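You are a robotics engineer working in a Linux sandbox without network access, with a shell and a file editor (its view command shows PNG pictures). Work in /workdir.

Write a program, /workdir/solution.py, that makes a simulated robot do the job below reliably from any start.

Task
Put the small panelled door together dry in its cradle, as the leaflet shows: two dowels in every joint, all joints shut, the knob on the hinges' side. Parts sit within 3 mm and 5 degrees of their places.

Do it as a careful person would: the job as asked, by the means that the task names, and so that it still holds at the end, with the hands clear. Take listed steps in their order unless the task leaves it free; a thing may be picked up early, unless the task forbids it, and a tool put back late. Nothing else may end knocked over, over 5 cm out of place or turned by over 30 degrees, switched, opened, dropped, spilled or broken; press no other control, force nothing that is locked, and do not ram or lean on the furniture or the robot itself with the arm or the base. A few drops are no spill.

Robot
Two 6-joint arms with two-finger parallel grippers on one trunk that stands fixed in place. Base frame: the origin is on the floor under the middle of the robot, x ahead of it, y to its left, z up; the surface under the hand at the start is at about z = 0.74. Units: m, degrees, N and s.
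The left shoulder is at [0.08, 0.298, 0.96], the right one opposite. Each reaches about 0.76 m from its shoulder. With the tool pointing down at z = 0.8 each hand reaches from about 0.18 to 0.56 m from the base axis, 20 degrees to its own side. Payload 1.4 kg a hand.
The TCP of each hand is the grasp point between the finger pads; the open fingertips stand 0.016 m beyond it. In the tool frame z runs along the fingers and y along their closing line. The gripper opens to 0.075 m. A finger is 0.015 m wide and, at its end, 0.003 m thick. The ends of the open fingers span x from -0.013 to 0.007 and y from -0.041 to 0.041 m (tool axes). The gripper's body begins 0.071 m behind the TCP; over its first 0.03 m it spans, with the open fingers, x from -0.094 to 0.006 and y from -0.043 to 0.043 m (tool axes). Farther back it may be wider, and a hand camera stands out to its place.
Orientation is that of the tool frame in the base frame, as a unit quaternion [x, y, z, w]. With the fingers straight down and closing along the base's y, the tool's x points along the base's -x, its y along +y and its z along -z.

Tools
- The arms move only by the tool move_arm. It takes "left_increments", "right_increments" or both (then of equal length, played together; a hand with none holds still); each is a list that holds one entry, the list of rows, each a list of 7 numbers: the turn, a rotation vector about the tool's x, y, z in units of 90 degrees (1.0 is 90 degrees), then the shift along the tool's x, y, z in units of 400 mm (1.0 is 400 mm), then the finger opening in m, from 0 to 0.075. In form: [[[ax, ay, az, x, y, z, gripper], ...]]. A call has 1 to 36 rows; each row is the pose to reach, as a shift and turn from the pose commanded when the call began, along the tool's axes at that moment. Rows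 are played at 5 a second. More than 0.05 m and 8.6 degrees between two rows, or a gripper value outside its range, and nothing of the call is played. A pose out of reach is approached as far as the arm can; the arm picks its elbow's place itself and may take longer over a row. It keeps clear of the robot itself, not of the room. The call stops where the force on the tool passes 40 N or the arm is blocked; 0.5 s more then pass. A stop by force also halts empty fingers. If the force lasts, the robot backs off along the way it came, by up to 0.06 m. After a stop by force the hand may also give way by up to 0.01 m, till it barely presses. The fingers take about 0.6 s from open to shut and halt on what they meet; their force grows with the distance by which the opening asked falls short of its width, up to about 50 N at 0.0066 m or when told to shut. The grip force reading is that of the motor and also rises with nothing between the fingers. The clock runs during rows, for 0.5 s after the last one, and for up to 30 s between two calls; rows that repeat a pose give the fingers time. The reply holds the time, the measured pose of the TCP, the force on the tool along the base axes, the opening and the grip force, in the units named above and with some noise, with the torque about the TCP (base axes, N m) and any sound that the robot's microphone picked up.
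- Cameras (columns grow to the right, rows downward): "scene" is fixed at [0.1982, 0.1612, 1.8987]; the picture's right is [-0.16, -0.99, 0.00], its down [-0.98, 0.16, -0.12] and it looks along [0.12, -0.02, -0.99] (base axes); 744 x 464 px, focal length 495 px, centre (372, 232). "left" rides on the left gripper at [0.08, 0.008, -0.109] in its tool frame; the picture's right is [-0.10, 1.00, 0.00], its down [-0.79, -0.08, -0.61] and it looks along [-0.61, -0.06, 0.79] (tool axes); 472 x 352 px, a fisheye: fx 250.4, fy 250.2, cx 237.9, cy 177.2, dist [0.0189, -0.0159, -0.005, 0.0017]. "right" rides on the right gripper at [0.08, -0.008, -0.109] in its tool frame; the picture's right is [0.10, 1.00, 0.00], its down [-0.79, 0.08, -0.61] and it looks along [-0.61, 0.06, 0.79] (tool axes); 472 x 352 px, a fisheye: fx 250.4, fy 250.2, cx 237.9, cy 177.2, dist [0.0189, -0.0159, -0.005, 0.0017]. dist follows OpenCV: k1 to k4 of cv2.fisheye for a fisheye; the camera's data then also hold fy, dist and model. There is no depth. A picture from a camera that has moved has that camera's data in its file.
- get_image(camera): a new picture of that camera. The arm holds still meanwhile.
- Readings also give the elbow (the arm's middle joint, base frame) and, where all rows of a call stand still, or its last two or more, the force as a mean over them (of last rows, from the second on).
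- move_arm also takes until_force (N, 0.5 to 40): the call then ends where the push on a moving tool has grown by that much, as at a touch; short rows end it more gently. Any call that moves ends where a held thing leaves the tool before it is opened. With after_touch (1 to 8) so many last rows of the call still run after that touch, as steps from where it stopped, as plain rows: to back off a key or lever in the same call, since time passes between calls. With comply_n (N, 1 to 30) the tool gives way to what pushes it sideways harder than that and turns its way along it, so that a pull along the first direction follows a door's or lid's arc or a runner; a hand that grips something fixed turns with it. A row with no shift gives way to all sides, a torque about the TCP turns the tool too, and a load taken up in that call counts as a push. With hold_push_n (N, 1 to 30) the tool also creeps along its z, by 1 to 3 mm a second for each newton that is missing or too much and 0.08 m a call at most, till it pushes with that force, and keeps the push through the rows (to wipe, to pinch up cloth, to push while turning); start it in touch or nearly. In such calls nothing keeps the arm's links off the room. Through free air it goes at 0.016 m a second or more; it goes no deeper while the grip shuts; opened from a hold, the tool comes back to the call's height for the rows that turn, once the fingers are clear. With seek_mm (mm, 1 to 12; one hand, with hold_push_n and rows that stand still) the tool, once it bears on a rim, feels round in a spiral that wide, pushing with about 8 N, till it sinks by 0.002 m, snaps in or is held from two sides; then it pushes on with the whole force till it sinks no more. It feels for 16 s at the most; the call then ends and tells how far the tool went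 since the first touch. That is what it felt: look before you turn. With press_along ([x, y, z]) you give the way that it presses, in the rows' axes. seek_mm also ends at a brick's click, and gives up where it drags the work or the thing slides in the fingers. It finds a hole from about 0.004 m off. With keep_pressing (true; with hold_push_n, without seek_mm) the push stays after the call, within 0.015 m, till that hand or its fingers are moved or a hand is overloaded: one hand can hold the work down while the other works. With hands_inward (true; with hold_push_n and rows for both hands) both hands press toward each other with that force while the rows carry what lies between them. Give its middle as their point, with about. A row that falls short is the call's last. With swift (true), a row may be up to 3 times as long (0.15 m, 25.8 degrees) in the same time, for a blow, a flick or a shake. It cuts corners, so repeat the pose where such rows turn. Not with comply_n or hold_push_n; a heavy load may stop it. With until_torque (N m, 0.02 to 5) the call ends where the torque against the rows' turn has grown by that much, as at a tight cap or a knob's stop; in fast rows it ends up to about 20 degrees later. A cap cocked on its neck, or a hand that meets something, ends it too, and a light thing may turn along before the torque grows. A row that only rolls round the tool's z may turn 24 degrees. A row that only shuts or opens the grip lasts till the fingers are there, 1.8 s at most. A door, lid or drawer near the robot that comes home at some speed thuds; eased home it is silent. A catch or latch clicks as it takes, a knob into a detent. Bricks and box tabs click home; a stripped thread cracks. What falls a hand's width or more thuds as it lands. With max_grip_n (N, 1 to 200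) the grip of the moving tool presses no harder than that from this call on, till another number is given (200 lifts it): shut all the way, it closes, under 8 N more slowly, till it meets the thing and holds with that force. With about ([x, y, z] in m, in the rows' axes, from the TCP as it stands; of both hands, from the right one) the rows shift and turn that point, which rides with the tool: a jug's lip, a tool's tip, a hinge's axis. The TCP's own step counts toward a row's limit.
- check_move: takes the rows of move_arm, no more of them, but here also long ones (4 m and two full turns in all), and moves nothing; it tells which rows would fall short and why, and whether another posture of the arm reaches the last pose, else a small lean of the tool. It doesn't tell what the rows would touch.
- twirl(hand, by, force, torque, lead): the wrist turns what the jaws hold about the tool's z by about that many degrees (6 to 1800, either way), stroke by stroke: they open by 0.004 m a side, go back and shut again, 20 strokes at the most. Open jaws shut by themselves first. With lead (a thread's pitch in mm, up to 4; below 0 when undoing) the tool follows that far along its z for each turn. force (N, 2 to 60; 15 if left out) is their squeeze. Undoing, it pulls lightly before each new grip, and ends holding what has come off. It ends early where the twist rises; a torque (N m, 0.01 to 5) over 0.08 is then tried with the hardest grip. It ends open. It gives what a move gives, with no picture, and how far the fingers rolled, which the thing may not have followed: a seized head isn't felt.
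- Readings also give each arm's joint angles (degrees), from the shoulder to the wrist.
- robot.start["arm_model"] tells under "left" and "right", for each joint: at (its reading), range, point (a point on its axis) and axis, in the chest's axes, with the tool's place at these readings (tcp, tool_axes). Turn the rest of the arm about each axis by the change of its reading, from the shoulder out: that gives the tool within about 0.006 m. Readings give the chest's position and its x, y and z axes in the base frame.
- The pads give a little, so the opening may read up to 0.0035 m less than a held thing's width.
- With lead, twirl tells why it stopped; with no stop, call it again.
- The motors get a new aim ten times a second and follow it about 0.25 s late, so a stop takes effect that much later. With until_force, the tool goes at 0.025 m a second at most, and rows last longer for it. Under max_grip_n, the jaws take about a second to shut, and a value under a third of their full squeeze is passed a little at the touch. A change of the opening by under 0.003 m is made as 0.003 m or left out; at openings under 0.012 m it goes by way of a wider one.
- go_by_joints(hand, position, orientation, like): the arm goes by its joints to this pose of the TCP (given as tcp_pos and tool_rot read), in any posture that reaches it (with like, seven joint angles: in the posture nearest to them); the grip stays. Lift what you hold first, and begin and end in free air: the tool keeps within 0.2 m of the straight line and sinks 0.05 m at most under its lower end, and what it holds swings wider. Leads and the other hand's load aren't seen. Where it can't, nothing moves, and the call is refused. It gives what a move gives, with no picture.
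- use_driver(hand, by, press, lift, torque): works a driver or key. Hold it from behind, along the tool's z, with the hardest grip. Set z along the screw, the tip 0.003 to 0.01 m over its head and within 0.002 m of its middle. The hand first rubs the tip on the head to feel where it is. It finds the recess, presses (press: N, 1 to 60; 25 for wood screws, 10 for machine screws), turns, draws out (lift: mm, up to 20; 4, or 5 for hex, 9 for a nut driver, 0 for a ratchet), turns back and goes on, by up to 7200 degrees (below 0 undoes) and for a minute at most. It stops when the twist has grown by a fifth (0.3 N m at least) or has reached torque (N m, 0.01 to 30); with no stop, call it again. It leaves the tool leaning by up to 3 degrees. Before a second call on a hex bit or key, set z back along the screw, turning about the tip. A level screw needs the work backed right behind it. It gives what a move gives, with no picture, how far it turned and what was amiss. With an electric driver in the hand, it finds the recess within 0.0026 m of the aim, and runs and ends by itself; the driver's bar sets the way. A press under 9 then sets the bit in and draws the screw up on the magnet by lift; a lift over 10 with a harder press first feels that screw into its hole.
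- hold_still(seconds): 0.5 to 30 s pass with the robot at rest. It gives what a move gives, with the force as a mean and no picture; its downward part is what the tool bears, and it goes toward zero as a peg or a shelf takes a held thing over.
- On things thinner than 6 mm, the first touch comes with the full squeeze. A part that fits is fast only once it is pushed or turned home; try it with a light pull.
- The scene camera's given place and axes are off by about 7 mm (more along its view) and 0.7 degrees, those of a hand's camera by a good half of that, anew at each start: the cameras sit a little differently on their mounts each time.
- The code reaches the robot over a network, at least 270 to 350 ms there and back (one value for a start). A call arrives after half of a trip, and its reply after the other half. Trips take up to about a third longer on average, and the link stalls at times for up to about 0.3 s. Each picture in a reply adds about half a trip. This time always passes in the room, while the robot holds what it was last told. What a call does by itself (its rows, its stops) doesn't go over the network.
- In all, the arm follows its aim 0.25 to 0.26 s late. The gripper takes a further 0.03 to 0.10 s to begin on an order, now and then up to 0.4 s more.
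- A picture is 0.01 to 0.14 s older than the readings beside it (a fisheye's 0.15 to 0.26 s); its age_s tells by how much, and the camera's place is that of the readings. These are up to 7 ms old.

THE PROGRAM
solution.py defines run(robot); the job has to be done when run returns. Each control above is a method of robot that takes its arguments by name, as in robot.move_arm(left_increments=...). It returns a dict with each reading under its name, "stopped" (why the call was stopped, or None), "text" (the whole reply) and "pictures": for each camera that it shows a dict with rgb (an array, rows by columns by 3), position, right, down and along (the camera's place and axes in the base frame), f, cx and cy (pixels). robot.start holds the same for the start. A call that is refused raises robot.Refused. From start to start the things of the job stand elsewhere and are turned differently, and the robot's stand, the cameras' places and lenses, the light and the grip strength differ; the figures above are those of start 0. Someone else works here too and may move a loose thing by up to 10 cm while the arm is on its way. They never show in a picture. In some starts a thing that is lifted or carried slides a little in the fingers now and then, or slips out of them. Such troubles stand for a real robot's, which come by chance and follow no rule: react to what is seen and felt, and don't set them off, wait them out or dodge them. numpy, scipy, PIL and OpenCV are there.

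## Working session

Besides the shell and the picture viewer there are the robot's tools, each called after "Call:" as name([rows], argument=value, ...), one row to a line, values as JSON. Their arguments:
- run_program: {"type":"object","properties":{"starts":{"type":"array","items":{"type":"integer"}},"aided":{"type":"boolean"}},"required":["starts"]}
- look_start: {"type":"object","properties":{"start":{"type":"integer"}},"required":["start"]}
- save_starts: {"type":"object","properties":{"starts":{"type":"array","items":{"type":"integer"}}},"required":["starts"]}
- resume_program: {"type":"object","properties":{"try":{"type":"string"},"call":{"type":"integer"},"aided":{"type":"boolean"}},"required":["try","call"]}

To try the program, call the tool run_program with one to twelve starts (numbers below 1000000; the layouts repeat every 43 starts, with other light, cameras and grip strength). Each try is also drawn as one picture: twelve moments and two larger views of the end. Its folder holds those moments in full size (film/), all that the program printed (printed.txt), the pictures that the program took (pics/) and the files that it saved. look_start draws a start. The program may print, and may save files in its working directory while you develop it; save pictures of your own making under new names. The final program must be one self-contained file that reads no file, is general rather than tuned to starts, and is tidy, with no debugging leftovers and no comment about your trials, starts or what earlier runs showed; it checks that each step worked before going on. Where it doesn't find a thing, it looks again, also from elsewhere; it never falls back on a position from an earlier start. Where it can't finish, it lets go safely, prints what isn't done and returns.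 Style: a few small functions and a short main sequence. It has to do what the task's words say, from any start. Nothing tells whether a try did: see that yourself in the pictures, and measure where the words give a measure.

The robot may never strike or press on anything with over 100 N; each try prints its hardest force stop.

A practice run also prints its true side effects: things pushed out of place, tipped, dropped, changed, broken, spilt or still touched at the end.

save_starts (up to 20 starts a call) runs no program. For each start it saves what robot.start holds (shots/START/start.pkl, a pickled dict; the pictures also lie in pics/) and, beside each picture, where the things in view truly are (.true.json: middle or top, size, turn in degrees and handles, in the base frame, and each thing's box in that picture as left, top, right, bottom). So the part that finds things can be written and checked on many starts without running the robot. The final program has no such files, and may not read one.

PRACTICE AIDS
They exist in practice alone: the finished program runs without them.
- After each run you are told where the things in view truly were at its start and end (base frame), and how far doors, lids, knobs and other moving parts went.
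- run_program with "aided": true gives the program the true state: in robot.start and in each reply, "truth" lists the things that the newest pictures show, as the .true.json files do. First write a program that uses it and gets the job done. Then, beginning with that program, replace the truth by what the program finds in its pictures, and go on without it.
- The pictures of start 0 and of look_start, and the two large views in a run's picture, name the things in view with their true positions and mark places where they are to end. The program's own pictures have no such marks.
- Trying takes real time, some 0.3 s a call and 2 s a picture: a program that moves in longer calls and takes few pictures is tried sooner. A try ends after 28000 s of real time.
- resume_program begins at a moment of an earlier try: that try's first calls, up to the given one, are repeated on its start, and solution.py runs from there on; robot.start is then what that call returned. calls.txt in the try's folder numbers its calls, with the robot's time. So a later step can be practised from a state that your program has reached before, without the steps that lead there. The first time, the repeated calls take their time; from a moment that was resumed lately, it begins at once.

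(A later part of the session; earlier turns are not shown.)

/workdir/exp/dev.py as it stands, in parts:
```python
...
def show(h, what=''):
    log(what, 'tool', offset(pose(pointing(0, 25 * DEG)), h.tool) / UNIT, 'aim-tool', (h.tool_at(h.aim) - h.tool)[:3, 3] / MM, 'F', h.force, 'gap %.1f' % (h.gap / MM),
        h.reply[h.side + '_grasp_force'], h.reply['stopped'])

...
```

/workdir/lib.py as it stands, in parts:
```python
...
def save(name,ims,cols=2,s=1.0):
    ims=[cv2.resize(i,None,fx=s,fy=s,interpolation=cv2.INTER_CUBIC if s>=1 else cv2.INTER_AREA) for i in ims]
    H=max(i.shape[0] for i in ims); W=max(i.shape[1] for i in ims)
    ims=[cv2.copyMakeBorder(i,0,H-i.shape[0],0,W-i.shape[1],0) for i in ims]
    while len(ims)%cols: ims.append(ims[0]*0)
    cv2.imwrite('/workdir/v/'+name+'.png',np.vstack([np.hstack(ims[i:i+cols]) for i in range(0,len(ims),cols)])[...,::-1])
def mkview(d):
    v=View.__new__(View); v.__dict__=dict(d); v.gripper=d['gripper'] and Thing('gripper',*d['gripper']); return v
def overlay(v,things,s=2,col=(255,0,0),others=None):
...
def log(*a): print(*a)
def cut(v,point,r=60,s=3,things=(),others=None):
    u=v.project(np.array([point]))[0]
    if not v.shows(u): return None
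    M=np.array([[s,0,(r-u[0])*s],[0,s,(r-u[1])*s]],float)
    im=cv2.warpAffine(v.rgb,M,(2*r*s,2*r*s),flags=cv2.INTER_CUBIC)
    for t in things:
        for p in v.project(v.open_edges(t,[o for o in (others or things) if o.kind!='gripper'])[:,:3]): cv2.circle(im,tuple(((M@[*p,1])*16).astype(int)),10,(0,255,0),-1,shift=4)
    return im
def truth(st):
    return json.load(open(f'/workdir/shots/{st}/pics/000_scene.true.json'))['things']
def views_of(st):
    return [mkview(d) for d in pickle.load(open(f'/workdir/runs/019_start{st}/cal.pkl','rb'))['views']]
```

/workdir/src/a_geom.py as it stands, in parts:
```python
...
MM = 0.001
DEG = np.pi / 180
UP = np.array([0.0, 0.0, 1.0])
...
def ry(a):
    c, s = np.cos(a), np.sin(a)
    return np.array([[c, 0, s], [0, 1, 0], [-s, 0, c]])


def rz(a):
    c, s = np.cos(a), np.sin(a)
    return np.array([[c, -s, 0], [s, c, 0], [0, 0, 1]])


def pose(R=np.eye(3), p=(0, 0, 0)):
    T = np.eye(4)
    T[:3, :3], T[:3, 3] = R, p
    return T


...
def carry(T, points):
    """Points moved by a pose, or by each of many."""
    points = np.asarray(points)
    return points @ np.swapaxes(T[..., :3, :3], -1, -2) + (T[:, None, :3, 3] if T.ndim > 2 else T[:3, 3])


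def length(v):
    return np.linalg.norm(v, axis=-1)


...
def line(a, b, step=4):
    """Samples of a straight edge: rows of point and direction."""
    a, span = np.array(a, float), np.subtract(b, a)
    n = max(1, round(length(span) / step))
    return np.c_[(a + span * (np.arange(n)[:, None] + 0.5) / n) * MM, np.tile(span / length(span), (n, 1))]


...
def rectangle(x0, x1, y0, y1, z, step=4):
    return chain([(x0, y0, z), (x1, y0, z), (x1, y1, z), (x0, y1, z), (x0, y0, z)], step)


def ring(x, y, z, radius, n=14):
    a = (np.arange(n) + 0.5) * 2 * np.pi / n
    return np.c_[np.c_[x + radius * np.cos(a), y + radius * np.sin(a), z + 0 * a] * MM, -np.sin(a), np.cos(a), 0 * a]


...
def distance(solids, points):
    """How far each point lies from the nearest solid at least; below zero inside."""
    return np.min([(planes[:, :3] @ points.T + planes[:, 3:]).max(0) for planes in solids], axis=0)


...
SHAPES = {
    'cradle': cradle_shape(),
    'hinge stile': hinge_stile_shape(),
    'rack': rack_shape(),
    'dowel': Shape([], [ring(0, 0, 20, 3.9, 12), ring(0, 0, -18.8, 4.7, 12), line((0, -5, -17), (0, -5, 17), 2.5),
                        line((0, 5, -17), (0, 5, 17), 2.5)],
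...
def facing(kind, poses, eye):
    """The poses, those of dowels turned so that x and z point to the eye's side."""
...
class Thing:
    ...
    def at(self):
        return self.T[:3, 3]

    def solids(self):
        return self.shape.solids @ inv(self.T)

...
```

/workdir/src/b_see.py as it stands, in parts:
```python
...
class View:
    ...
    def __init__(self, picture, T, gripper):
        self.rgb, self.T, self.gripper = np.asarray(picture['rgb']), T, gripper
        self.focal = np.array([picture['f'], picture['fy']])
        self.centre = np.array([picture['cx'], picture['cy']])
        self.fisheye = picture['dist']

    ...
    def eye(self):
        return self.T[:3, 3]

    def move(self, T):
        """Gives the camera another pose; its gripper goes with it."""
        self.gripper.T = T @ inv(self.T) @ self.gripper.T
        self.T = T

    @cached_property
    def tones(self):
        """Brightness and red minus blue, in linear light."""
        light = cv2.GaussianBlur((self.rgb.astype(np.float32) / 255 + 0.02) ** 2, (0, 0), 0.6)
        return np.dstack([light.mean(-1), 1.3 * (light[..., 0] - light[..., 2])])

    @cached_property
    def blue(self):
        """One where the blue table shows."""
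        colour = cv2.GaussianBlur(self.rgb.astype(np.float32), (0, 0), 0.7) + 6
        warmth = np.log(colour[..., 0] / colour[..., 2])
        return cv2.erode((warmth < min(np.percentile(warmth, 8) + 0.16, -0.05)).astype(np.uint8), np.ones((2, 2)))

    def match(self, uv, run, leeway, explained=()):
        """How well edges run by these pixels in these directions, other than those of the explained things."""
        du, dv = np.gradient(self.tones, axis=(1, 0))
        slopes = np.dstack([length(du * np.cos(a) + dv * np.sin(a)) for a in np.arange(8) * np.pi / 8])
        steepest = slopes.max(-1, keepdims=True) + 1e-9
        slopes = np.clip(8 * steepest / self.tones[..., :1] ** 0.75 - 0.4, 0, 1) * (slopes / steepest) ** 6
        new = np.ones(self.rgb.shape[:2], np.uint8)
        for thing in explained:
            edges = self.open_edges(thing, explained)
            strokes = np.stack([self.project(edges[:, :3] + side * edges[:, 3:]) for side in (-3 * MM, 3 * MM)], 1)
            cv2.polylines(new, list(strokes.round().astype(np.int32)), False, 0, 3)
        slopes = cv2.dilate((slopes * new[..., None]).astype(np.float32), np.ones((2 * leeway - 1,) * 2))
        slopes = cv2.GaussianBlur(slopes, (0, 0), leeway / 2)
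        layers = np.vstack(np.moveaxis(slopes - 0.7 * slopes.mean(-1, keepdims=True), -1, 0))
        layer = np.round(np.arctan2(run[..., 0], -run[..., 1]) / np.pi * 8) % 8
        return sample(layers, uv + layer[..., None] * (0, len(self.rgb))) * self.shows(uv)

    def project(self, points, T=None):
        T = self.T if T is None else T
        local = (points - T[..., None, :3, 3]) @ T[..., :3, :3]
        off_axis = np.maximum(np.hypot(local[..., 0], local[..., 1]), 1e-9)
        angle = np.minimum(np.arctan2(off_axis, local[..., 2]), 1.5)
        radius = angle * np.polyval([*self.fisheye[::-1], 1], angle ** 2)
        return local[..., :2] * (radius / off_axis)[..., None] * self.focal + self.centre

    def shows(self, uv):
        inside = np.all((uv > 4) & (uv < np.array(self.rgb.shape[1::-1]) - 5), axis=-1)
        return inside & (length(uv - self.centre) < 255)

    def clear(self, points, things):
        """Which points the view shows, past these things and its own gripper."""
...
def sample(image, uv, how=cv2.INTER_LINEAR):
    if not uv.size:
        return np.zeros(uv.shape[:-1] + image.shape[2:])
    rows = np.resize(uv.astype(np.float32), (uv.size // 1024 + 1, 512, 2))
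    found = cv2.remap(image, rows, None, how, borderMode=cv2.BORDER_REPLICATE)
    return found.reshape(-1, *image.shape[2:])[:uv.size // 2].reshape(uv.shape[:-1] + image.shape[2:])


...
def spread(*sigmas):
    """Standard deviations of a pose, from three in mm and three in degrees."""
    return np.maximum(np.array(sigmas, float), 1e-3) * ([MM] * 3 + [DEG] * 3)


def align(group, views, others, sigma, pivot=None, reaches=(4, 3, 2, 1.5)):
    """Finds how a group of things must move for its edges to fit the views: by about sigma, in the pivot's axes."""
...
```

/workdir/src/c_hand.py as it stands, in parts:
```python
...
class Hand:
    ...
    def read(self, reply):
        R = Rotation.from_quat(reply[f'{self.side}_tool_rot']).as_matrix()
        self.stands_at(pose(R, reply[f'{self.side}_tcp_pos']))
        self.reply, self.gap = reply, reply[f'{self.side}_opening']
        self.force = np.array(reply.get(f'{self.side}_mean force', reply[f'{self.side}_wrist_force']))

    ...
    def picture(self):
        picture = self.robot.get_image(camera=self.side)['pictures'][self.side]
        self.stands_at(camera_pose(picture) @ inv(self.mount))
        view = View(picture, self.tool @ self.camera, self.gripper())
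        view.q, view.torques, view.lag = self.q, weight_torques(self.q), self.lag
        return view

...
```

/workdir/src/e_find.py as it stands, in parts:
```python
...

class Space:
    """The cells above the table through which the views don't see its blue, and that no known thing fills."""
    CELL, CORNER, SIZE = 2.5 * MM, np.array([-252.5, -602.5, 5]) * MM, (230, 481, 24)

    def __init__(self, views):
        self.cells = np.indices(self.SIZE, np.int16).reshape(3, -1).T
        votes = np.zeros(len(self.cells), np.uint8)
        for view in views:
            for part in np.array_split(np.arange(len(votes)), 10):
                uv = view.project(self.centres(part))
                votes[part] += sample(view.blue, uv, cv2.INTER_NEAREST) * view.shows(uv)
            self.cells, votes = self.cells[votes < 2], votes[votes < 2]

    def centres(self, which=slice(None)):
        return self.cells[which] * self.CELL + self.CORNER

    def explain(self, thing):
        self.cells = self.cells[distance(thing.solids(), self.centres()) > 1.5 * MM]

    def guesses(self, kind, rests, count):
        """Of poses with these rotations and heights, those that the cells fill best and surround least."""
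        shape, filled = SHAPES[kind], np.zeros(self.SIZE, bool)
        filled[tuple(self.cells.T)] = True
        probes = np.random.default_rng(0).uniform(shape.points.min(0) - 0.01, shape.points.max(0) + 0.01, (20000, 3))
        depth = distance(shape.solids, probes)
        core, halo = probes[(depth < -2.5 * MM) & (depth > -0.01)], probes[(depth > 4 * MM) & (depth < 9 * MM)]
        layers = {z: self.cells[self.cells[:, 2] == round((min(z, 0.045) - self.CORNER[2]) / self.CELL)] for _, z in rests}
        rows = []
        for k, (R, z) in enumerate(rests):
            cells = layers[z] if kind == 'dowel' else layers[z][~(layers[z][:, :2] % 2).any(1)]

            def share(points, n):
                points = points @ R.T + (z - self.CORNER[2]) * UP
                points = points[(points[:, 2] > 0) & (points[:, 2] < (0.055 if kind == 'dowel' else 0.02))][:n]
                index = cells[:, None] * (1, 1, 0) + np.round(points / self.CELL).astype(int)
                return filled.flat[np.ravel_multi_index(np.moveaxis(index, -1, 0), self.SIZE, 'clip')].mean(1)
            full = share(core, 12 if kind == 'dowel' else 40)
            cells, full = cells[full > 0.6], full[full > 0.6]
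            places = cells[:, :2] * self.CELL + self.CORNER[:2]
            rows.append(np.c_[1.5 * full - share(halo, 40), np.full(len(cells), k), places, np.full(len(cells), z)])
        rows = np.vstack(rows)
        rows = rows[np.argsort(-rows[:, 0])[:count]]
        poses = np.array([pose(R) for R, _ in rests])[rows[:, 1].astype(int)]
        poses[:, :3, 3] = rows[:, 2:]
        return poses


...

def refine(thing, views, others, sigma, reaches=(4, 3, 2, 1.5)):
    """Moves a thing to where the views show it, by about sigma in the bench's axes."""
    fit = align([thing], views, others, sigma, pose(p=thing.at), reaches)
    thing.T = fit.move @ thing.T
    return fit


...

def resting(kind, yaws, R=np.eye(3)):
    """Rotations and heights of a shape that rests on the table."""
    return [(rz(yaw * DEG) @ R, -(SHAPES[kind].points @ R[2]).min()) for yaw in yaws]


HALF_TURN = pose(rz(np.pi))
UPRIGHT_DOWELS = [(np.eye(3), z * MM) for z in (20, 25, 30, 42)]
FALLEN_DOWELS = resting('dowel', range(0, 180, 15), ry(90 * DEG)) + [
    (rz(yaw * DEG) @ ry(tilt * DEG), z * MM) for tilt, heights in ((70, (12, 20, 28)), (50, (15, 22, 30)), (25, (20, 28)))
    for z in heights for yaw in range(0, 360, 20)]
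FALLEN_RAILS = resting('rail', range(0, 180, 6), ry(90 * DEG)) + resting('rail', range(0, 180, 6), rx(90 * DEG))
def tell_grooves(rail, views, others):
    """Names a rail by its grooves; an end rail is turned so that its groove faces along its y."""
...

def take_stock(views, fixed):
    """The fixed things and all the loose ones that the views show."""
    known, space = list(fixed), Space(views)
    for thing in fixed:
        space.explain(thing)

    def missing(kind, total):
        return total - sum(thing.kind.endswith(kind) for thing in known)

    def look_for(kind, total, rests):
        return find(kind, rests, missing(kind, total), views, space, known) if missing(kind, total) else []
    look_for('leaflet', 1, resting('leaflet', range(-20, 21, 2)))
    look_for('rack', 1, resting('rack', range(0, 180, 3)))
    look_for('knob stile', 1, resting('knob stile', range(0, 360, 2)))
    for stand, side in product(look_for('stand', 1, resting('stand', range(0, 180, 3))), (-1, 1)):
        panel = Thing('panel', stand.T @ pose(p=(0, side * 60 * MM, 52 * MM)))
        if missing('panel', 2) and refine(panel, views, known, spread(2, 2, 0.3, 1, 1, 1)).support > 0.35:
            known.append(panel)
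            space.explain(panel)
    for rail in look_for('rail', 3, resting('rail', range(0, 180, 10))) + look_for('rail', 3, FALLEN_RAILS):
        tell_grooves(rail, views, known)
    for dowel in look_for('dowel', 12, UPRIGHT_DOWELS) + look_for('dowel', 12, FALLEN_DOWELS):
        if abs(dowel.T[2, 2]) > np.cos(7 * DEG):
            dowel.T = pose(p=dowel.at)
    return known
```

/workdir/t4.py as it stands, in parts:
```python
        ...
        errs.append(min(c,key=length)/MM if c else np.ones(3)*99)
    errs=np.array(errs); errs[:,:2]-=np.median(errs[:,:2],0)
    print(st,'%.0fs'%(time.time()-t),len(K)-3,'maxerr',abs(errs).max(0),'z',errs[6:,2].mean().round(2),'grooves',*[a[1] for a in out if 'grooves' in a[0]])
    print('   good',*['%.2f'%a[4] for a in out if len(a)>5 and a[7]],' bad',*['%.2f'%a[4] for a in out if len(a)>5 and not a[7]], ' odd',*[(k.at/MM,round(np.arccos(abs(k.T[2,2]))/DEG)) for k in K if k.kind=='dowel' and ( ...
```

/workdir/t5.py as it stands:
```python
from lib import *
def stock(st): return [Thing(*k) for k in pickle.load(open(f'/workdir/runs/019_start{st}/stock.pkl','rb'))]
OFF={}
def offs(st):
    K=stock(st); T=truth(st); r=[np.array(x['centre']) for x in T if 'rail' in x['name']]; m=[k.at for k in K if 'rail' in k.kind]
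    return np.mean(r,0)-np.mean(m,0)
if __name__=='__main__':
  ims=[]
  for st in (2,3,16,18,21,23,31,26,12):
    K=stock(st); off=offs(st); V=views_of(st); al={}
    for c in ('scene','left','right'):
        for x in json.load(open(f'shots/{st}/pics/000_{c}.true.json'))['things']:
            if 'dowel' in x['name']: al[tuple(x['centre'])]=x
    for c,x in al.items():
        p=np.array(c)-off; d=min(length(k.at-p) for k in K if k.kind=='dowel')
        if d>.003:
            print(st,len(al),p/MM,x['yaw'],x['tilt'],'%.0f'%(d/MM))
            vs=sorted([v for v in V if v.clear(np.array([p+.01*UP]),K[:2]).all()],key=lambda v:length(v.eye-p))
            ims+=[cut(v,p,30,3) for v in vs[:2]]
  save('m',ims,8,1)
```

```bash
cd /workdir; export OMP_NUM_THREADS=1; python3 - <<'E'
b=open('src/b_see.py').read()
i=b.index('    @cached_property\n    def blue'); j=b.index('    def match(')
b=b[:i]+'''    @cached_property
    def warmth(self):
        """Near zero on the blue table, a third on grey things and over a half on wood."""
        colour = cv2.GaussianBlur(self.rgb.astype(np.float32), (0, 0), 0.7) + 6
        warmth = np.log(colour[..., 0] / colour[..., 2])
        return warmth - min(np.percentile(warmth, 8), -0.2)

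    def strange_wood(self, known):
        """One where wood shows on the table that belongs to no known thing."""
        table = np.zeros(self.warmth.shape, np.uint8)
        cv2.fillPoly(table, [self.project(rectangle(-251, 411, -601, 598, 0, 20)[:, :3]).astype(np.int32)], 1)
        for thing in known:
            outline = cv2.convexHull(self.project(thing.points()).round().astype(np.int32))
            cv2.fillPoly(table, [outline], 0)
            cv2.polylines(table, [outline], True, 0, 3)
        return table * (self.warmth > 0.5)

'''+b[j:]
b=b.replace("def match(self, uv, run, leeway, explained=()):","def match(self, uv, run, leeway):").replace(", other than those of the explained things.",".")
i=b.index("        new = np.ones("); j=b.index("        slopes = cv2.GaussianBlur(slopes")
b=b[:i]+"        slopes = cv2.dilate(slopes.astype(np.float32), np.ones((2 * leeway - 1,) * 2))\n"+b[j:]
open('src/b_see.py','w').write(b)
e=open('src/e_find.py').read()
i=e.index('class Space'); j=e.index('def refine')
e=e[:i]+'''class Space:
    """The cells above the table through which the views don't see its blue, and that no known thing fills."""
    CELL, CORNER, SIZE = 2.5 * MM, np.array([-252.5, -602.5, 5]) * MM, (230, 481, 24)

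    def __init__(self, views, known):
        self.views, self.known, self.cells = views, [], np.indices(self.SIZE, np.int16).reshape(3, -1).T
        votes = np.zeros(len(self.cells), np.uint8)
        for view in views:
            votes += self.look_up(view, view.warmth < 0.15)
            self.cells, votes = self.cells[votes < 2], votes[votes < 2]
        for thing in known:
            self.add(thing)

    def look_up(self, view, mask):
        """What a mask over a view holds at each cell."""
        parts = (view.project(part * self.CELL + self.CORNER) for part in np.array_split(self.cells, 10))
        return np.concatenate([sample(mask.astype(np.uint8), uv, cv2.INTER_NEAREST) * view.shows(uv) for uv in parts])

    def add(self, thing):
        self.known.append(thing)
        self.cells = self.cells[distance(thing.solids(), self.cells * self.CELL + self.CORNER) > MM]

    def guesses(self, kind, rests):
        """Of poses with these rotations and heights, those that strange wood fills best and surrounds least."""
        shape, wood = SHAPES[kind], np.zeros(self.SIZE, np.float32)
        votes = sum(self.look_up(view, view.strange_wood(self.known)) for view in self.views)
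        wood[tuple(self.cells.T)] = 1 if kind == 'leaflet' else np.minimum(0.2 + votes / 10, 1)
        probes = np.random.default_rng(0).uniform(shape.points.min(0) - 0.01, shape.points.max(0) + 0.01, (20000, 3))
        depth = distance(shape.solids, probes)
        core, halo = probes[(depth < -2 * MM) & (depth > -0.01)], probes[(depth > 4 * MM) & (depth < 9 * MM)]
        rows, small = [], kind == 'dowel'
        for k, (R, z) in enumerate(rests):
            cells = self.cells[self.cells[:, 2] == round(((z if small else 0.012) - self.CORNER[2]) / self.CELL)]
            cells = (cells if small else cells[~(cells[:, :2] % 2).any(1)]) * (1, 1, 0)
            shares = []
            for points in (core, halo):
                points = points @ R.T + (z - self.CORNER[2]) * UP
                points = points[(points[:, 2] > -2 * MM) & (points[:, 2] < (0.055 if small else 0.018))][:40]
                index = cells[:, None] + np.round(points / self.CELL).astype(int)
                shares.append(wood.flat[np.ravel_multi_index(np.moveaxis(index, -1, 0), self.SIZE, 'clip')].mean(1))
            places = cells * self.CELL + (*self.CORNER[:2], z)
            rows.append(np.c_[shares[0] - 0.6 * shares[1], np.full(len(cells), k), places])
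        rows = np.vstack(rows)
        rows = rows[np.argsort(-rows[:, 0])[:3000 if small else 1000]]
        poses = np.array([pose(R) for R, _ in rests])[rows[:, 1].astype(int)]
        poses[:, :3, 3] = rows[:, 2:]
        log('   top', rows[0, 0], rows[-1, 0])  # DEV
        return poses[np.argsort(-0.3 * rows[:, 0] - rate(kind, poses, self.views))]


def rate(kind, poses, views):
    """How well a shape's edges match the views at each of many poses."""
    edges = SHAPES[kind].edges[::max(2, len(SHAPES[kind].edges) // 60)]
    total, count = 0, 2 * len(edges)
    for view in views:
        turned = facing(kind, poses, view.eye)
        uv = view.project(carry(turned, edges[:, :3]))
        run = view.project(carry(turned, edges[:, :3] + 1e-4 * edges[:, 3:])) - uv
        total, count = total + view.match(uv, run, 2 if kind == 'dowel' else 3).sum(1), count + view.shows(uv).sum(1)
    return total / count


'''+e[j:]
open('src/e_find.py','w').write(e)
E
cat > t6.py <<'E'
from t5 import *
import lib
lib.log=lambda *a:print('(%.2f %.2f)'%a[1:],end=' ')
for st in map(int,sys.argv[1:]):
    K=stock(st); off=offs(st); V=views_of(st)
    P=[(np.array(x['centre'])-off,x['tilt']) for x in truth(st) if 'dowel' in x['name']]
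    known=[k for k in K if k.kind!='dowel' or (abs(k.T[2,2])>.99 and abs(k.at[2]-.02)<.003)]
    miss=[(p,t) for p,t in P if min(length(k.at-p) for k in known)>.003]
    sp=Space(V,known)
    for name,rests in (('up',UPRIGHT_DOWELS),('fall',FALLEN_DOWELS)):
        t0=time.time(); poses=sp.guesses('dowel',rests)
        print(st,name,'%.0fs'%(time.time()-t0),poses[0,:3,3]/MM,end=' | ')
        for p,t in miss:
            if (t<10)!=(name=='up'): continue
            n=np.flatnonzero(length(poses[:,:3,3]-p)<.005)
            print(np.round(p/MM),t,'rank',n[:1],end='; ')
        print()
E
(python3 t6.py 2 3 16 18 21 > /tmp/a.txt 2>&1 &  python3 t6.py 23 31 26 12 > /tmp/b.txt 2>&1; wait); cat /tmp/a.txt /tmp/b.txt
```

```text
(0.60 0.13) 2 up 3s [ -35.  -397.5   20. ] | [  22. -548.   20.] 0 rank [48]; 
(0.65 0.23) 2 fall 6s [ -30.  -397.5   20. ] | [ -29. -397.   20.] 25 rank [0]; 
(0.20 0.13) 3 up 2s [  77.5 -490.    30. ] | [  -2. -416.   29.] 0 rank [123]; 
(0.23 0.16) 3 fall 6s [  95. -505.   20.] | 
(0.35 0.13) 16 up 3s [  97.5 -460.    30. ] | 
(0.72 0.18) 16 fall 6s [-60. -25.  12.] | [-56. -24.   8.] 100 rank [2]; 
(0.48 0.14) 18 up 3s [  55. -415.   20.] | 
(0.74 0.24) 18 fall 7s [ 62.5  -77.5    4.62] | [ 59. -79.   5.] 90 rank [0]; [  61. -413.   20.] 26 rank [100]; 
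(0.72 0.13) 21 up 3s [-222.5 -267.5   25. ] | 
(0.93 0.39) 21 fall 6s [  90.  -262.5   12. ] | [  90. -263.    5.] 90 rank [8]; 
(0.81 0.13) 23 up 3s [-195.  -257.5   25. ] | [ -36. -121.   26.] 0 rank [102]; 
(0.87 0.49) 23 fall 6s [  17.5 -197.5   15. ] | [  18. -199.   15.] 52 rank [0]; 
(0.44 0.13) 31 up 3s [-102.5  -55.    25. ] | [ -38. -119.   26.] 0 rank [13]; 
(0.90 0.18) 31 fall 6s [-62.5   77.5    4.62] | [-60.  80.   5.] 90 rank [0]; 
(0.48 0.13) 26 up 2s [ 40.  -62.5  30. ] | [ 39. -63.  26.] 0 rank [0]; [-34. -74.  26.] 0 rank []; 
(0.43 0.16) 26 fall 6s [ -35.  -102.5   12. ] | 
(0.28 0.13) 12 up 3s [ 107.5 -317.5   30. ] | [33. 91. 26.] 0 rank [75]; 
(0.23 0.16) 12 fall 6s [-35. -10.  12.] | 
```

```bash
cd /workdir; export OMP_NUM_THREADS=1; cat > t6.py <<'E'
from t5 import *
def disc(poses,V,known):
    a=np.arange(8)*np.pi/4; out=np.c_[np.cos(a),np.sin(a),0*a]
    pts=np.vstack([1.8*out+(0,0,20),6.2*out+(0,0,20)])*MM
    tot=0;n=2
    for v in V:
        P=carry(poses,pts); uv=v.project(P); t=sample(v.tones,uv)
        c=v.clear(poses[:,:3,3]+.02*UP,known)
        inner=t[:,:8].mean(1,keepdims=True); sc=t[...,0].mean(1,keepdims=True).clip(1e-3)**.75
        con=np.clip(3*length(t[:,8:]-inner)/sc,0,1); flat=np.clip(3*length(t[:,:8]-inner)/sc,0,1)
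        w=c*np.minimum(1,(.3/length(v.eye-poses[:,:3,3]))**2)
        tot=tot+w*(np.sort(con,1)[:,:5].mean(1)-flat.mean(1))*(sample(v.warmth,uv[:,:8]).mean(1)>.6); n=n+w
    return tot/n
for st in map(int,sys.argv[1:]):
    K=stock(st); off=offs(st); V=views_of(st)
    P=[(np.array(x['centre'])-off,x['tilt']) for x in truth(st) if 'dowel' in x['name']]
    known=[k for k in K if k.kind!='dowel']
    sp=Space(V,known); C=sp.cells*sp.CELL+sp.CORNER; sol=np.concatenate([k.solids() for k in known])
    pl=[]
    for z in (20,26,29,42):
        c=C[sp.cells[:,2]==round((z+15-5)/2.5 if z<42 else 20)].copy(); c[:,2]=z*MM
        if z>20: c=c[distance(sol,c-.022*UP)<0]
        c=c[distance(sol,c)>4*MM]
        if z==20: c=c[distance(sol,c-.017*UP)>3*MM]; c=c[np.isin(np.round((c[:,:2]-sp.CORNER[:2])/sp.CELL)@(1000,1),sp.cells[sp.cells[:,2]==2][:,:2]@(1000,1))]
        pl.append(c)
    poses=np.array([pose(p=c) for c in np.vstack(pl)]); t0=time.time()
    s=disc(poses,V,known); print(st,[len(p) for p in pl],'%.0fs'%(time.time()-t0),end=' ')
    o=np.argsort(-s); c=poses[o,:3,3]; s=s[o]
    for k in range(15):
        tr=min(length(p-c[0]) for p,t in P)<.006
        print('%.2f%s'%(s[0],'' if tr else str(np.round(c[0]/MM).astype(int))),end=' '); keep=length(c[:,:2]-c[0,:2])>.008; c=c[keep]; s=s[keep]
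    print()
E
(python3 t6.py 2 3 23 > /tmp/a.txt 2>&1 &  python3 t6.py 31 26 12 > /tmp/b.txt 2>&1; wait); cat /tmp/a.txt /tmp/b.txt
```

```text
2 [4823, 549, 2575, 3906] 1s 0.49[-102 -233   20] 0.47 0.47 0.44 0.41[  90 -103   20] 0.41 0.40 0.40 0.39 0.37 0.37 0.30[-27 -47  42] 0.28[-27 -37  42] 0.27[ -27 -130   42] 0.25[-27  42  42] 
3 [5340, 1222, 2590, 3832] 1s 0.58 0.51 0.49 0.47 0.43 0.42 0.36 0.36[  -8 -412   26] 0.34 0.34[-30  37  42] 0.33 0.32[ 100 -368   20] 0.31[-228  -83   20] 0.31[ 115 -483   20] 0.29 
23 [4517, 1492, 2543, 4044] 1s 0.61 0.58 0.49 0.48 0.47 0.46 0.46 0.41[ -52 -298   20] 0.38[  80 -142   20] 0.32 0.32 0.29[-30   0  26] 0.28[-32  42  42] 0.28[ 178 -342   26] 0.27[-30 120  26] 
31 [4531, 1031, 2587, 3888] 1s 0.61 0.56 0.54 0.52 0.47 0.43 0.40[ -70 -315   20] 0.38 0.32[-27  35  42] 0.31 0.31 0.31[ 172 -445   26] 0.30[-32 -37  42] 0.30[-120  218   42] 0.29[130 -30  20] 
26 [4350, 633, 2415, 3802] 1s 0.56 0.49 0.48 0.45 0.44 0.44 0.41 0.40 0.30 0.30[  93 -395   20] 0.30[  98 -358   20] 0.27[ 192 -430   26] 0.27 0.26[ -47 -125   20] 0.26[-25 -42  42] 
12 [6471, 1737, 2635, 4044] 1s 0.53 0.52 0.52 0.49 0.49[ -57 -220   20] 0.47 0.45[ 115 -318   20] 0.43 0.39 0.37 0.37 0.35 0.29[  25 -373   29] 0.29[ -17 -308   29] 0.29[-32 -37  42] 
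```

```bash
cd /workdir; export OMP_NUM_THREADS=1; python3 - <<'E'
t=open('t6.py').read()
t=t.replace("s=disc(poses,V,known)","s=rate2(poses,V,known)").replace("for st in map","""def rate2(poses,V,known):
    edges=np.vstack([ring(0,0,20,3.9,12),line((0,-5,0),(0,-5,17),4),line((0,5,0),(0,5,17),4)])
    tot=0;n=2
    for v in V:
        turned = facing('dowel', poses, v.eye)
        uv = v.project(carry(turned, edges[:, :3]))
        run = v.project(carry(turned, edges[:, :3] + 1e-4 * edges[:, 3:])) - uv
        w=v.clear(poses[:,:3,3]+.02*UP,known)*np.minimum(1,(.3/length(v.eye-poses[:,:3,3]))**2)
        tot=tot+w*v.match(uv,run,1).mean(1)*(sample(v.warmth,v.project(poses[:,:3,3]+.019*UP))>.6); n=n+w
    return tot/n
for st in map""").replace("if z>20: c=c[distance(sol,c-.022*UP)<0]","if z>20: c=c[(distance(sol,c-.022*UP)<0)&((distance(sol,c-.018*UP)>0)|(z==29)&(c[:,1]<-.2))]")
open('t7.py','w').write(t)
E
(python3 t7.py 2 3 23 > /tmp/a.txt 2>&1 &  python3 t7.py 31 26 12 > /tmp/b.txt 2>&1; wait); cat /tmp/a.txt /tmp/b.txt
```

```text
2 [4823, 200, 2524, 1804] 2s 0.47[-102 -233   20] 0.45 0.42[  90 -103   20] 0.40 0.39 0.38 0.38 0.35 0.31 0.31 0.15 0.15 0.14[-95 -37  20] 0.11[-30 -95  26] 0.11[  18 -540   20] 
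3 [5340, 255, 2532, 1763] 2s 0.46 0.46 0.45 0.44 0.42 0.40 0.39[-228  -83   20] 0.33 0.31[ 102 -370   20] 0.28 0.25 0.24 0.21[ 115 -483   20] 0.17[  80 -493   20] 0.13[ -10 -410   29] 
23 [4517, 318, 2426, 1738] 2s 0.49 0.48 0.43 0.41 0.40[  80 -142   20] 0.39 0.37[ -52 -298   20] 0.34 0.33 0.32 0.24 0.18[-192 -255   20] 0.14[  3 370  20] 0.12[  0 385  20] 0.12[-30   0  26] 
31 [4531, 270, 2558, 1820] 2s 0.48 0.47 0.46 0.44 0.41[ -70 -315   20] 0.40 0.40 0.40 0.37[130 -30  20] 0.32 0.26 0.13[  10 -460   20] 0.10[-32 -95  26] 0.09[  33 -238   29] 0.09[-30 -73  26] 
26 [4350, 284, 2372, 1577] 2s 0.45 0.43 0.40 0.39 0.36 0.35 0.33 0.32 0.31[  98 -358   20] 0.31[ 100 -395   20] 0.27 0.22 0.13[ 145 -308   20] 0.11[ -47 -125   20] 0.08[  25 -240   29] 
12 [6471, 271, 2579, 1830] 2s 0.45 0.45 0.45[ -57 -220   20] 0.43 0.42 0.38 0.38 0.37 0.36[ 115 -318   20] 0.34 0.33 0.33 0.12[145 458  20] 0.11[145 442  20] 0.10[-32 -95  26] 
```

```bash
cd /workdir; export OMP_NUM_THREADS=1; python3 - <<'E'
e=open('src/e_find.py').read()
i=e.index("        rows = np.vstack(rows)\n"); 
e=e[:i]+'''        rows = np.vstack(rows)
        rows = rows[rows[:, 0] > least]
        poses = np.array([pose(R) for R, _ in rests])[rows[:, 1].astype(int)]
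        poses[:, :3, 3] = rows[:, 2:]
        poses = poses[np.argsort(-rows[:, 0])]
        return poses[self.borne(poses)][:9000] if small else poses[:1000]

    def borne(self, poses):
        """Which of these dowels don't stand upright in the air or in a solid thing."""
        feet, borne = poses[:, :3, 3] - 20 * MM * UP, abs(poses[:, 2, 2]) < np.cos(7 * DEG)
        for thing in self.known:
            gap = distance(thing.solids(), feet + 2.5 * MM * UP)
            borne |= (distance(thing.solids(), feet - 2.5 * MM * UP) < 0) & ((gap > 0) | (thing.kind == 'rack'))
        return borne | (feet[:, 2] < 2.5 * MM)

    def rate(self, kind, poses):
        """How well the upper edges of a shape match the views at each of many poses."""
        edges, small = SHAPES[kind].edges[SHAPES[kind].edges[:, 2] > -12 * MM], kind == 'dowel'
        edges = edges[::1 + len(edges) // 50]
        total, count = 0, 2
        for view in self.views:
            turned = facing(kind, poses, view.eye)
            uv = view.project(carry(turned, edges[:, :3]))
            run = view.project(carry(turned, edges[:, :3] + 1e-4 * edges[:, 3:])) - uv
            match, weight = view.match(uv, run, 1 if small else 3).mean(1), view.shows(uv).mean(1)
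            if small:
                tops = carry(turned, [(0, 0, 17 * MM)])[:, 0]
                weight = view.clear(tops, self.known) * np.minimum(1, (0.3 / length(view.eye - tops)) ** 2)
                match *= weight * (sample(view.warmth, view.project(tops)) > 0.6)
            total, count = total + match, count + weight
        return total / count

    def find(self, kind, rests, total, least=0.3):
        """Looks for things of a kind until so many are known; returns the new ones."""
        found, missing = [], total - sum(thing.kind.endswith(kind) for thing in self.known)
        if missing <= 0 or not len(poses := self.guesses(kind, rests, least)):
            return found
        poses = poses[np.argsort(-self.rate(kind, poses))]
        freedom = spread(4, 4, 4, 8, 8, 8) if kind == 'dowel' else spread(6, 6, 0, 0, 0, 6)
        for _ in range(missing + 6):
            if len(found) == missing or not len(poses):
                break
            thing = Thing(kind, poses[0])
            refine(thing, self.views, self.known, freedom, (3, 2) if kind == 'dowel' else (7, 5, 4))
            fit = refine(thing, self.views, self.known, freedom, (3, 2, 1.5))
            good = fit.support > 0.45 and fit.samples > 80 and self.plausible(thing)
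            log('   ', kind, thing.at / MM, 'tilt %.0f' % (np.arccos(abs(thing.T[2, 2]).clip(0, 1)) / DEG), round(fit.support, 2), fit.samples, self.rate(kind, thing.T[None])[0], good)  # DEV
            if good:
                found.append(thing)
                self.add(thing)
                poses = poses[distance(thing.solids(), poses[:, :3, 3]) > 4.5 * MM]
            else:
                poses = poses[length(poses[:, :3, 3] - poses[0, :3, 3]) > 7 * MM]
        return found

    def plausible(self, thing):
        body = 0.8 * thing.points() + 0.2 * thing.at
        depth = min(np.percentile(distance(t.solids(), body), 50 if t.kind == 'rack' else 10) for t in self.known)
        return depth > 0 and (thing.kind != 'dowel' or self.borne(thing.T[None]) & (self.rate('dowel', thing.T[None]) > 0.2))


def refine(thing, views, others, sigma, reaches=(4, 3, 2, 1.5)):
    """Moves a thing to where the views show it, by about sigma in the bench's axes."""
    fit = align([thing], views, others, sigma, pose(p=thing.at), reaches)
    thing.T = fit.move @ thing.T
    return fit


'''+e[e.index('def resting'):e.index('def take_stock')]+'''def take_stock(views, fixed):
    """The fixed things and all the loose ones that the views show."""
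    space = Space(views, fixed)
    space.find('leaflet', resting('leaflet', range(-20, 21, 2)), 1)
    space.find('rack', resting('rack', range(0, 180, 3)), 1)
    for stile in space.find('knob stile', resting('knob stile', range(0, 360, 2)), 1):
        knobs = [carry(stile.T, [(side * 27 * MM, y * MM, 0) for y in (-5, 0, 5)]) for side in (-1, 1)]
        seen = [sum((sample(view.warmth, view.project(knob)) > 0.15) | ~view.clear(knob, []) for view in views) for knob in knobs]
        log('    knob', seen)  # DEV
        if seen[1].sum() > seen[0].sum():
            stile.T = stile.T @ HALF_TURN
    for stand, side in product(space.find('stand', resting('stand', range(0, 180, 3)), 1), (-1, 1)):
        panel = Thing('panel', stand.T @ pose(p=(0, side * 60 * MM, 52 * MM)))
        if refine(panel, views, space.known, spread(2, 2, 0.3, 1, 1, 1)).support > 0.35:
            space.add(panel)
    for rail in space.find('rail', resting('rail', range(0, 180, 10)), 3) + space.find('rail', FALLEN_RAILS, 3):
        tell_grooves(rail, views, space.known)
    for dowel in space.find('dowel', UPRIGHT_DOWELS, 12, 0.05) + space.find('dowel', FALLEN_DOWELS, 12, 0.45):
        if abs(dowel.T[2, 2]) > np.cos(7 * DEG):
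            dowel.T = pose(p=dowel.at)
    return space.known
'''
e=e.replace("def guesses(self, kind, rests):","def guesses(self, kind, rests, least):").replace("(20, 25, 30, 42)","(20, 26, 30, 42)")
open('src/e_find.py','w').write(e)
t=open('t4.py').read()
t=t.replace("""*['%.2f'%a[4] for a in out if len(a)>5 and a[7]],' bad',*['%.2f'%a[4] for a in out if len(a)>5 and not a[7]]""","""*['%.2f/%.2f'%(a[4],a[6]) for a in out if len(a)>5 and a[7] and (a[4]<.65 or a[1]=='dowel' and a[6]<.35)],' bad',*['%.2f/%.2f'%(a[4],a[6]) for a in out if len(a)>5 and not a[7]],*[a[1] for a in out if 'knob' in a[0]]""")
t=t.replace("errs=np.array(errs);","errs=np.array(errs[1:]);")
open('t4.py','w').write(t)
E
(python3 t4.py 0 2 3 16 18 21 > /tmp/a.txt 2>&1 &  python3 t4.py 23 31 32 42 26 12 > /tmp/b.txt 2>&1; wait); cat /tmp/a.txt /tmp/b.txt | sed 's/array//g; s/, dtype=[a-z0-9]*//g'
```

```text
0 56s 21 maxerr [0.68 0.76 1.26] z 0.38 grooves [0.9 0.1] [0.64 0.09] [0.88 0.86]
   good  bad [([23, 23, 23]), ([13, 13, 13])]  odd
2 70s 20 maxerr [ 47.68 149.86   1.61] z 0.75 grooves [0.89 0.87] [0.54 0.22] [0.72 0.07]
   good 0.58/0.42 0.63/0.34 0.64/0.45 0.48/0.26  bad 0.66/0.27 0.40/0.28 0.60/0.26 0.82/0.20 0.76/0.00 0.82/0.20 0.68/0.00 0.37/0.04 [([23, 23, 23]), ([14, 14, 15])]  odd (([ -25.88, -398.11,   20.65]), 10)
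3 59s 21 maxerr [0.88 0.59 2.15] z 0.67 grooves [0.01 0.75] [0.35 0.38] [0.78 0.11]
   good 0.62/0.29 0.81/0.30 0.76/0.29  bad 0.79/0.34 [([12, 12, 12]), ([22, 22, 22])]  odd (([  -2.8 , -415.43,   29.61]), 0)
16 83s 20 maxerr [109.25  22.32  12.39] z 1.93 grooves [0.8  0.06] [0.64 0.08] [0.8  0.76]
   good 0.60/0.44  bad 0.76/0.00 0.42/0.22 0.66/0.31 0.76/0.00 0.75/0.04 0.71/0.00 0.52/0.00 0.38/0.35 0.42/0.32 0.33/0.28 0.41/0.20 0.31/0.10 0.23/0.03 0.19/0.00 [([15, 15, 15]), ([23, 23, 23])]  odd
18 74s 21 maxerr [  6.82 329.23   2.13] z 0.22 grooves [0.36 0.67] [0.82 0.13] [0.64 0.53]
   good 0.63/0.27 0.84/0.29 0.52/0.29 0.55/0.37  bad 0.56/0.00 0.40/0.27 0.35/0.00 0.58/0.00 0.39/0.00 0.36/0.12 0.36/0.00 [([22, 22, 22]), ([13, 13, 13])]  odd (([  56.86, -412.3 ,   17.87]), 13) (([ 59.58, -78.42,   5.11]), 87)
21 74s 21 maxerr [0.72 0.53 1.51] z 0.63 grooves [0.93 0.86] [0.17 0.78] [0.15 0.76]
   good 0.62/0.43 0.46/0.23  bad 0.63/0.18 0.53/0.00 0.75/0.34 0.30/0.19 0.61/0.00 0.35/0.21 0.58/0.00 [([23, 23, 23]), ([16, 15, 15])]  odd (([  90.25, -262.93,    6.49]), 86)
23 72s 21 maxerr [0.56 0.58 0.8 ] z 0.51 grooves [0.69 0.82] [0.78 0.08] [0.03 0.86]
   good 0.62/0.42 0.59/0.27 0.53/0.36  bad 0.62/0.00 0.75/0.00 0.74/0.00 0.46/0.20 0.52/0.28 0.40/0.00 0.65/0.15 [([23, 23, 23]), ([15, 15, 16])]  odd (([ -36.23, -121.44,   26.33]), 0) (([  17.8 , -199.33,   15.8 ]), 51)
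31 68s 21 maxerr [0.79 0.6  0.9 ] z 0.34 grooves [0.36 0.84] [0.94 0.73] [0.11 0.87]
   good 0.57/0.41 0.63/0.31 0.54/0.46  bad 0.41/0.00 0.42/0.00 0.46/0.00 0.61/0.25 0.50/0.00 0.62/0.00 0.44/0.00 [([23, 23, 23]), ([14, 14, 14])]  odd (([ -38.38, -119.38,   26.31]), 0) (([-59.69,  79.37,   5.11]), 87)
32 73s 21 maxerr [1.14 1.22 1.58] z 0.28 grooves [0.11 0.65] [0.62 0.03] [0.75 0.58]
   good 0.57/0.34 0.80/0.30 0.52/0.46  bad 0.43/0.21 0.66/0.00 0.69/0.00 0.70/0.00 0.69/0.27 0.42/0.00 0.31/0.00 [([22, 22, 22]), ([16, 16, 16])]  odd (([ -62.52, -121.7 ,    5.  ]), 90)
42 78s 21 maxerr [0.82 0.94 0.76] z 0.24 grooves [0.61 0.62] [0.05 0.55] [0.14 0.56]
   good 0.61/0.46 0.57/0.46 0.54/0.40  bad 0.81/0.00 0.50/0.15 0.32/0.15 0.30/0.11 0.55/0.00 0.62/0.00 0.26/0.14 0.39/0.12 [([23, 23, 23]), ([10, 10, 10])]  odd (([ 32.06, -75.09,  26.2 ]), 0) (([119.17, -32.58,   4.75]), 90) (([ 66.16, -36.34,   4.77]), 90)
26 58s 21 maxerr [0.61 0.43 1.27] z 0.45 grooves [0.7  0.81] [0.8  0.15] [0.8  0.08]
   good 0.63/0.40 0.63/0.29 0.86/0.35 0.86/0.33 0.74/0.29  bad [([15, 14, 14]), ([22, 22, 22])]  odd (([-34.19, -74.07,  26.52]), 0) (([ 39.11, -62.92,  26.09]), 0)
12 62s 21 maxerr [89.22 99.01 99.  ] z 0.58 grooves [0.25 0.08] [0.64 0.17] [0.43 0.15]
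   good 0.64/0.39 0.51/0.30 0.53/0.22  bad 0.31/0.20 [([23, 23, 23]), ([10, 10, 10])]  odd (([34.1 , 91.05, 26.23]), 0)
```

```bash
cd /workdir; export OMP_NUM_THREADS=1; python3 - <<'E'
b=open('src/b_see.py').read()
i=b.index('    def match(self'); j=b.index('    def project(self')
b=b[:i]+'''    def slopes(self, leeway):
        """Eight pictures, one under the other: how surely an edge of each direction lies within so many pixels."""
        du, dv = np.gradient(self.tones, axis=(1, 0))
        slopes = np.dstack([length(du * np.cos(a) + dv * np.sin(a)) for a in np.arange(8) * np.pi / 8])
        steepest = slopes.max(-1, keepdims=True) + 1e-9
        slopes = np.clip(8 * steepest / self.tones[..., :1] ** 0.75 - 0.4, 0, 1) * (slopes / steepest) ** 6
        slopes = cv2.dilate(slopes.astype(np.float32), np.ones((2 * leeway - 1,) * 2))
        slopes = cv2.GaussianBlur(slopes, (0, 0), leeway / 2)
        return np.vstack(np.moveaxis(1000 * slopes - 700 * slopes.mean(-1, keepdims=True), -1, 0)).astype(np.int16)

    def match(self, uv, run, leeway):
        """How well edges run by these pixels in these directions."""
        if leeway not in self.layers:
            self.layers[leeway] = self.slopes(leeway)
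        layer = np.round(np.arctan2(run[..., 0], -run[..., 1]) / np.pi * 8) % 8
        return sample(self.layers[leeway], uv + layer[..., None] * (0, len(self.rgb))) * self.shows(uv) / 1000

'''+b[j:]
b=b.replace("self.fisheye = picture['dist']","self.fisheye, self.layers = picture['dist'], {}")
open('src/b_see.py','w').write(b)
l=open('lib.py').read()
l=l.replace("v.__dict__=dict(d);","v.__dict__=dict(d,layers={});")
open('lib.py','w').write(l)
E
cat > t6.py <<'E'
from t5 import *
ims=[]
for st in (2,16,18,21,23):
    K=stock(st); off=offs(st); V=views_of(st); known=[k for k in K if k.kind!='dowel']
    for x in truth(st):
        if 'dowel' in x['name'] and x['tilt']>5:
            p=np.array(x['centre'])-off; best=[]
            for yaw in range(0,360,20):
                d=Thing('dowel',pose(rz(yaw*DEG)@ry(x['tilt']*DEG),p))
                for k in range(2): f=refine(d,V,known,spread(2,2,2,8,8,8),(3,2,1.5))
                best.append((f.support,yaw,d))
            s,yaw,d=max(best,key=lambda b:b[0]); print(st,p/MM,x['tilt'],d.at/MM,np.arccos(abs(d.T[2,2]))/DEG,np.array([b[0] for b in best]))
            vs=sorted([v for v in V if v.clear(np.array([p+.01*UP]),K[:2]).all()],key=lambda v:length(v.eye-p))
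            ims+=[cut(v,p,28,4,[d],known) for v in vs[:3]]
save('m',ims,6,1)
E
python3 t6.py
```

```text
2 [ -29.09 -396.74   20.  ] 25 [ -29.91 -397.1    21.2 ] 22.91465752724967 [0.66 0.67 0.65 0.7  0.73 0.39 0.35 0.3  0.35 0.37 0.27 0.21 0.22 0.25 0.33 0.3  0.66 0.66]
16 [-56.17 -23.56   8.  ] 100 [-56.07 -23.75   8.4 ] 78.7008218211647 [0.45 0.35 0.25 0.2  0.14 0.17 0.19 0.25 0.43 0.53 0.47 0.24 0.18 0.17 0.16 0.16 0.21 0.46]
18 [ 59.26 -79.42   5.  ] 90 [ 59.64 -78.4    5.04] 87.09185292675947 [0.56 0.57 0.23 0.21 0.09 0.14 0.18 0.23 0.56 0.56 0.57 0.23 0.21 0.09 0.14 0.18 0.23 0.56]
18 [  61.26 -413.42   20.  ] 26 [  60.65 -412.41   22.63] 20.063857953396134 [0.46 0.47 0.47 0.47 0.58 0.57 0.37 0.37 0.35 0.34 0.23 0.24 0.2  0.26 0.26 0.26 0.45 0.45]
21 [  90.4  -262.93    5.  ] 90 [  89.79 -263.63    7.43] 85.1447078524942 [0.46 0.5  0.78 0.24 0.22 0.1  0.24 0.24 0.24 0.46 0.5  0.78 0.24 0.22 0.1  0.24 0.24 0.24]
23 [  17.78 -198.94   15.  ] 52 [  17.81 -199.34   15.8 ] 51.40512253711628 [0.13 0.12 0.17 0.25 0.23 0.23 0.31 0.26 0.36 0.23 0.25 0.19 0.28 0.54 0.53 0.53 0.22 0.13]
```

View /workdir/v/m.png

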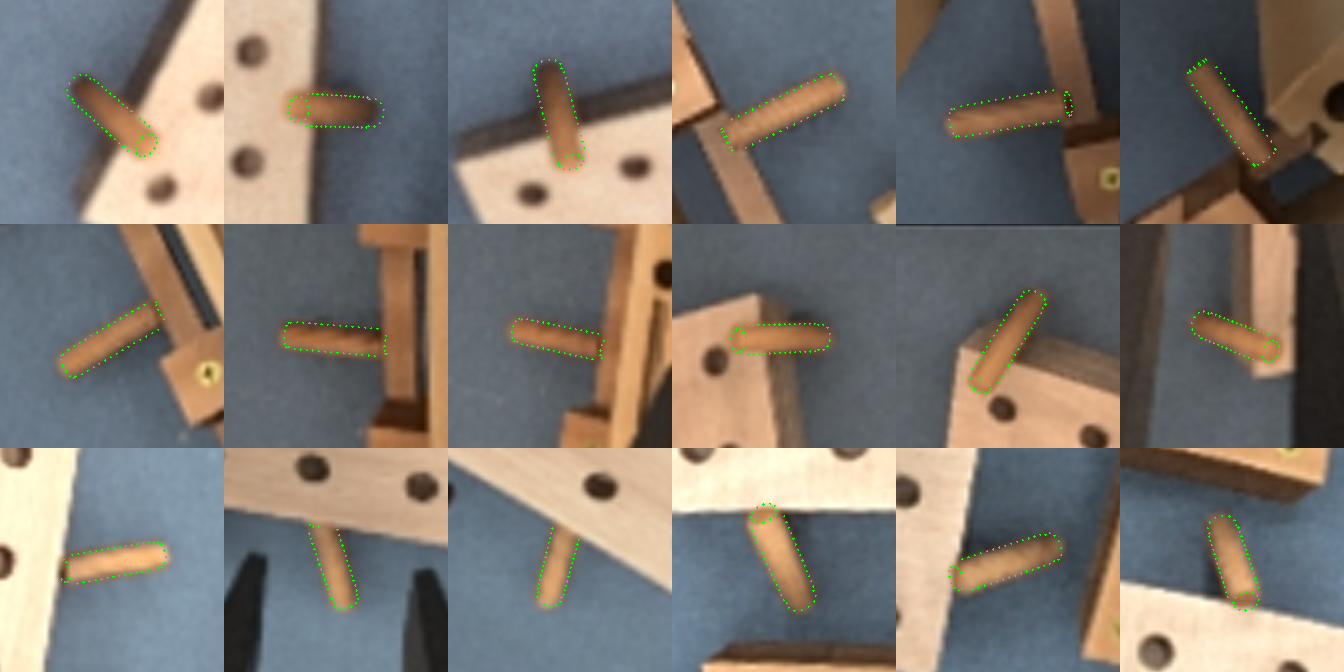

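```bash
cd /workdir; export OMP_NUM_THREADS=1; python3 - <<'E'
e=open('src/e_find.py').read()
e=e.replace('''        rows = rows[rows[:, 0] > least]
''','''        rows = rows[np.argsort(-rows[:, 0])[:np.sum(rows[:, 0] > least)]]
''').replace('''        poses = poses[np.argsort(-rows[:, 0])]
        return poses[self.borne(poses)][:9000] if small else poses[:1000]
''','''        best = np.flatnonzero(self.borne(poses))[:9000] if small else slice(2000)
        return poses[best][np.argsort(-least * rows[best, 0] - self.rate(kind, poses[best]))]
''').replace("        poses = poses[np.argsort(-self.rate(kind, poses))]\n","")
e=e.replace('''            refine(thing, self.views, self.known, freedom, (3, 2) if kind == 'dowel' else (7, 5, 4))
            fit = refine(thing, self.views, self.known, freedom, (3, 2, 1.5))
''','''            for reaches in ((4, 3) if kind == 'dowel' else (7, 5, 4), (3, 3, 2), (3, 2, 1.5)):
                fit = refine(thing, self.views, self.known, freedom, reaches)
''')
open('src/e_find.py','w').write(e)
E
python3 t4.py 12 | head -12;  python3 t4.py 16 | tail -18
```

```text
    leaflet [ 202.91 -340.25   10.  ] tilt 0 0.64 566 0.39382042253521127 True
    rack [  19.99 -325.3    11.  ] tilt 0 0.89 2214 0.29668805031446543 True
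    knob stile [-91.68 -24.46  22.5 ] tilt 0 0.82 2711 0.43669460227272733 True
    knob [array([23, 23, 23]), array([10, 10, 10])]
    stand [-143.44  280.49   14.  ] tilt 0 0.72 1118 0.3383122362869198 True
    rail [-18.5  361.73  55.  ] tilt 0 0.71 1584 0.28661081081081086 True
    rail [176.71 454.99  55.  ] tilt 0 0.51 1302 0.2947056179775281 True
    rail [176.12 452.5   55.  ] tilt 0 0.41 1007 0.2959933184855234 False
    rail [179.86 468.77  55.  ] tilt 0 0.47 744 0.24159250585480085 False
    rail [ 14.51 533.73  55.  ] tilt 0 0.53 761 0.21708146067415726 True
    grooves [0.64 0.18]
    grooves [0.25 0.08]
    dowel [  92.01 -413.55   21.19] tilt 1 0.85 331 0.38063845741921376 [ True]
    dowel [ 123.79 -406.75   21.1 ] tilt 2 0.9 281 0.3571479363421129 [ True]
    dowel [ 105.4  -464.87   14.38] tilt 18 0.69 144 0.34285614709452406 False
    dowel [  89.88 -412.69   20.21] tilt 13 0.66 219 0.3144735405152313 False
    dowel [-186.92 -171.36   15.86] tilt 16 0.39 280 0.21954837565551488 False
    dowel [  7.7  253.44  18.05] tilt 6 0.68 116 0.0 False
    dowel [ -9.32 375.85  19.74] tilt 5 0.72 108 0.038206865483835624 False
    dowel [-81.31  59.3   19.86] tilt 0 0.7 46 0.0 False
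    dowel [  1.31 365.75  20.05] tilt 4 0.51 167 0.0 False
    dowel [-56.42 -24.62  11.13] tilt 70 0.38 361 0.3535925907066119 False
    dowel [-56.38 -25.55   4.13] tilt 90 0.42 336 0.32366342717070573 False
    dowel [-48.89 -24.01   9.8 ] tilt 83 0.4 331 0.2843665355700031 False
    dowel [-47.42 -25.47   3.3 ] tilt 89 0.42 292 0.12306155616878699 False
    dowel [-61.7  -23.15   9.5 ] tilt 70 0.31 380 0.19815865669545785 False
    dowel [-66.16 -25.     5.59] tilt 87 0.24 390 0.04008533838294773 False
    dowel [-70.83 -24.43   5.82] tilt 83 0.21 429 0.030705390420622463 False
16 29s 20 maxerr [109.26  22.32  12.39] z 1.93 grooves
   good  bad  odd
```

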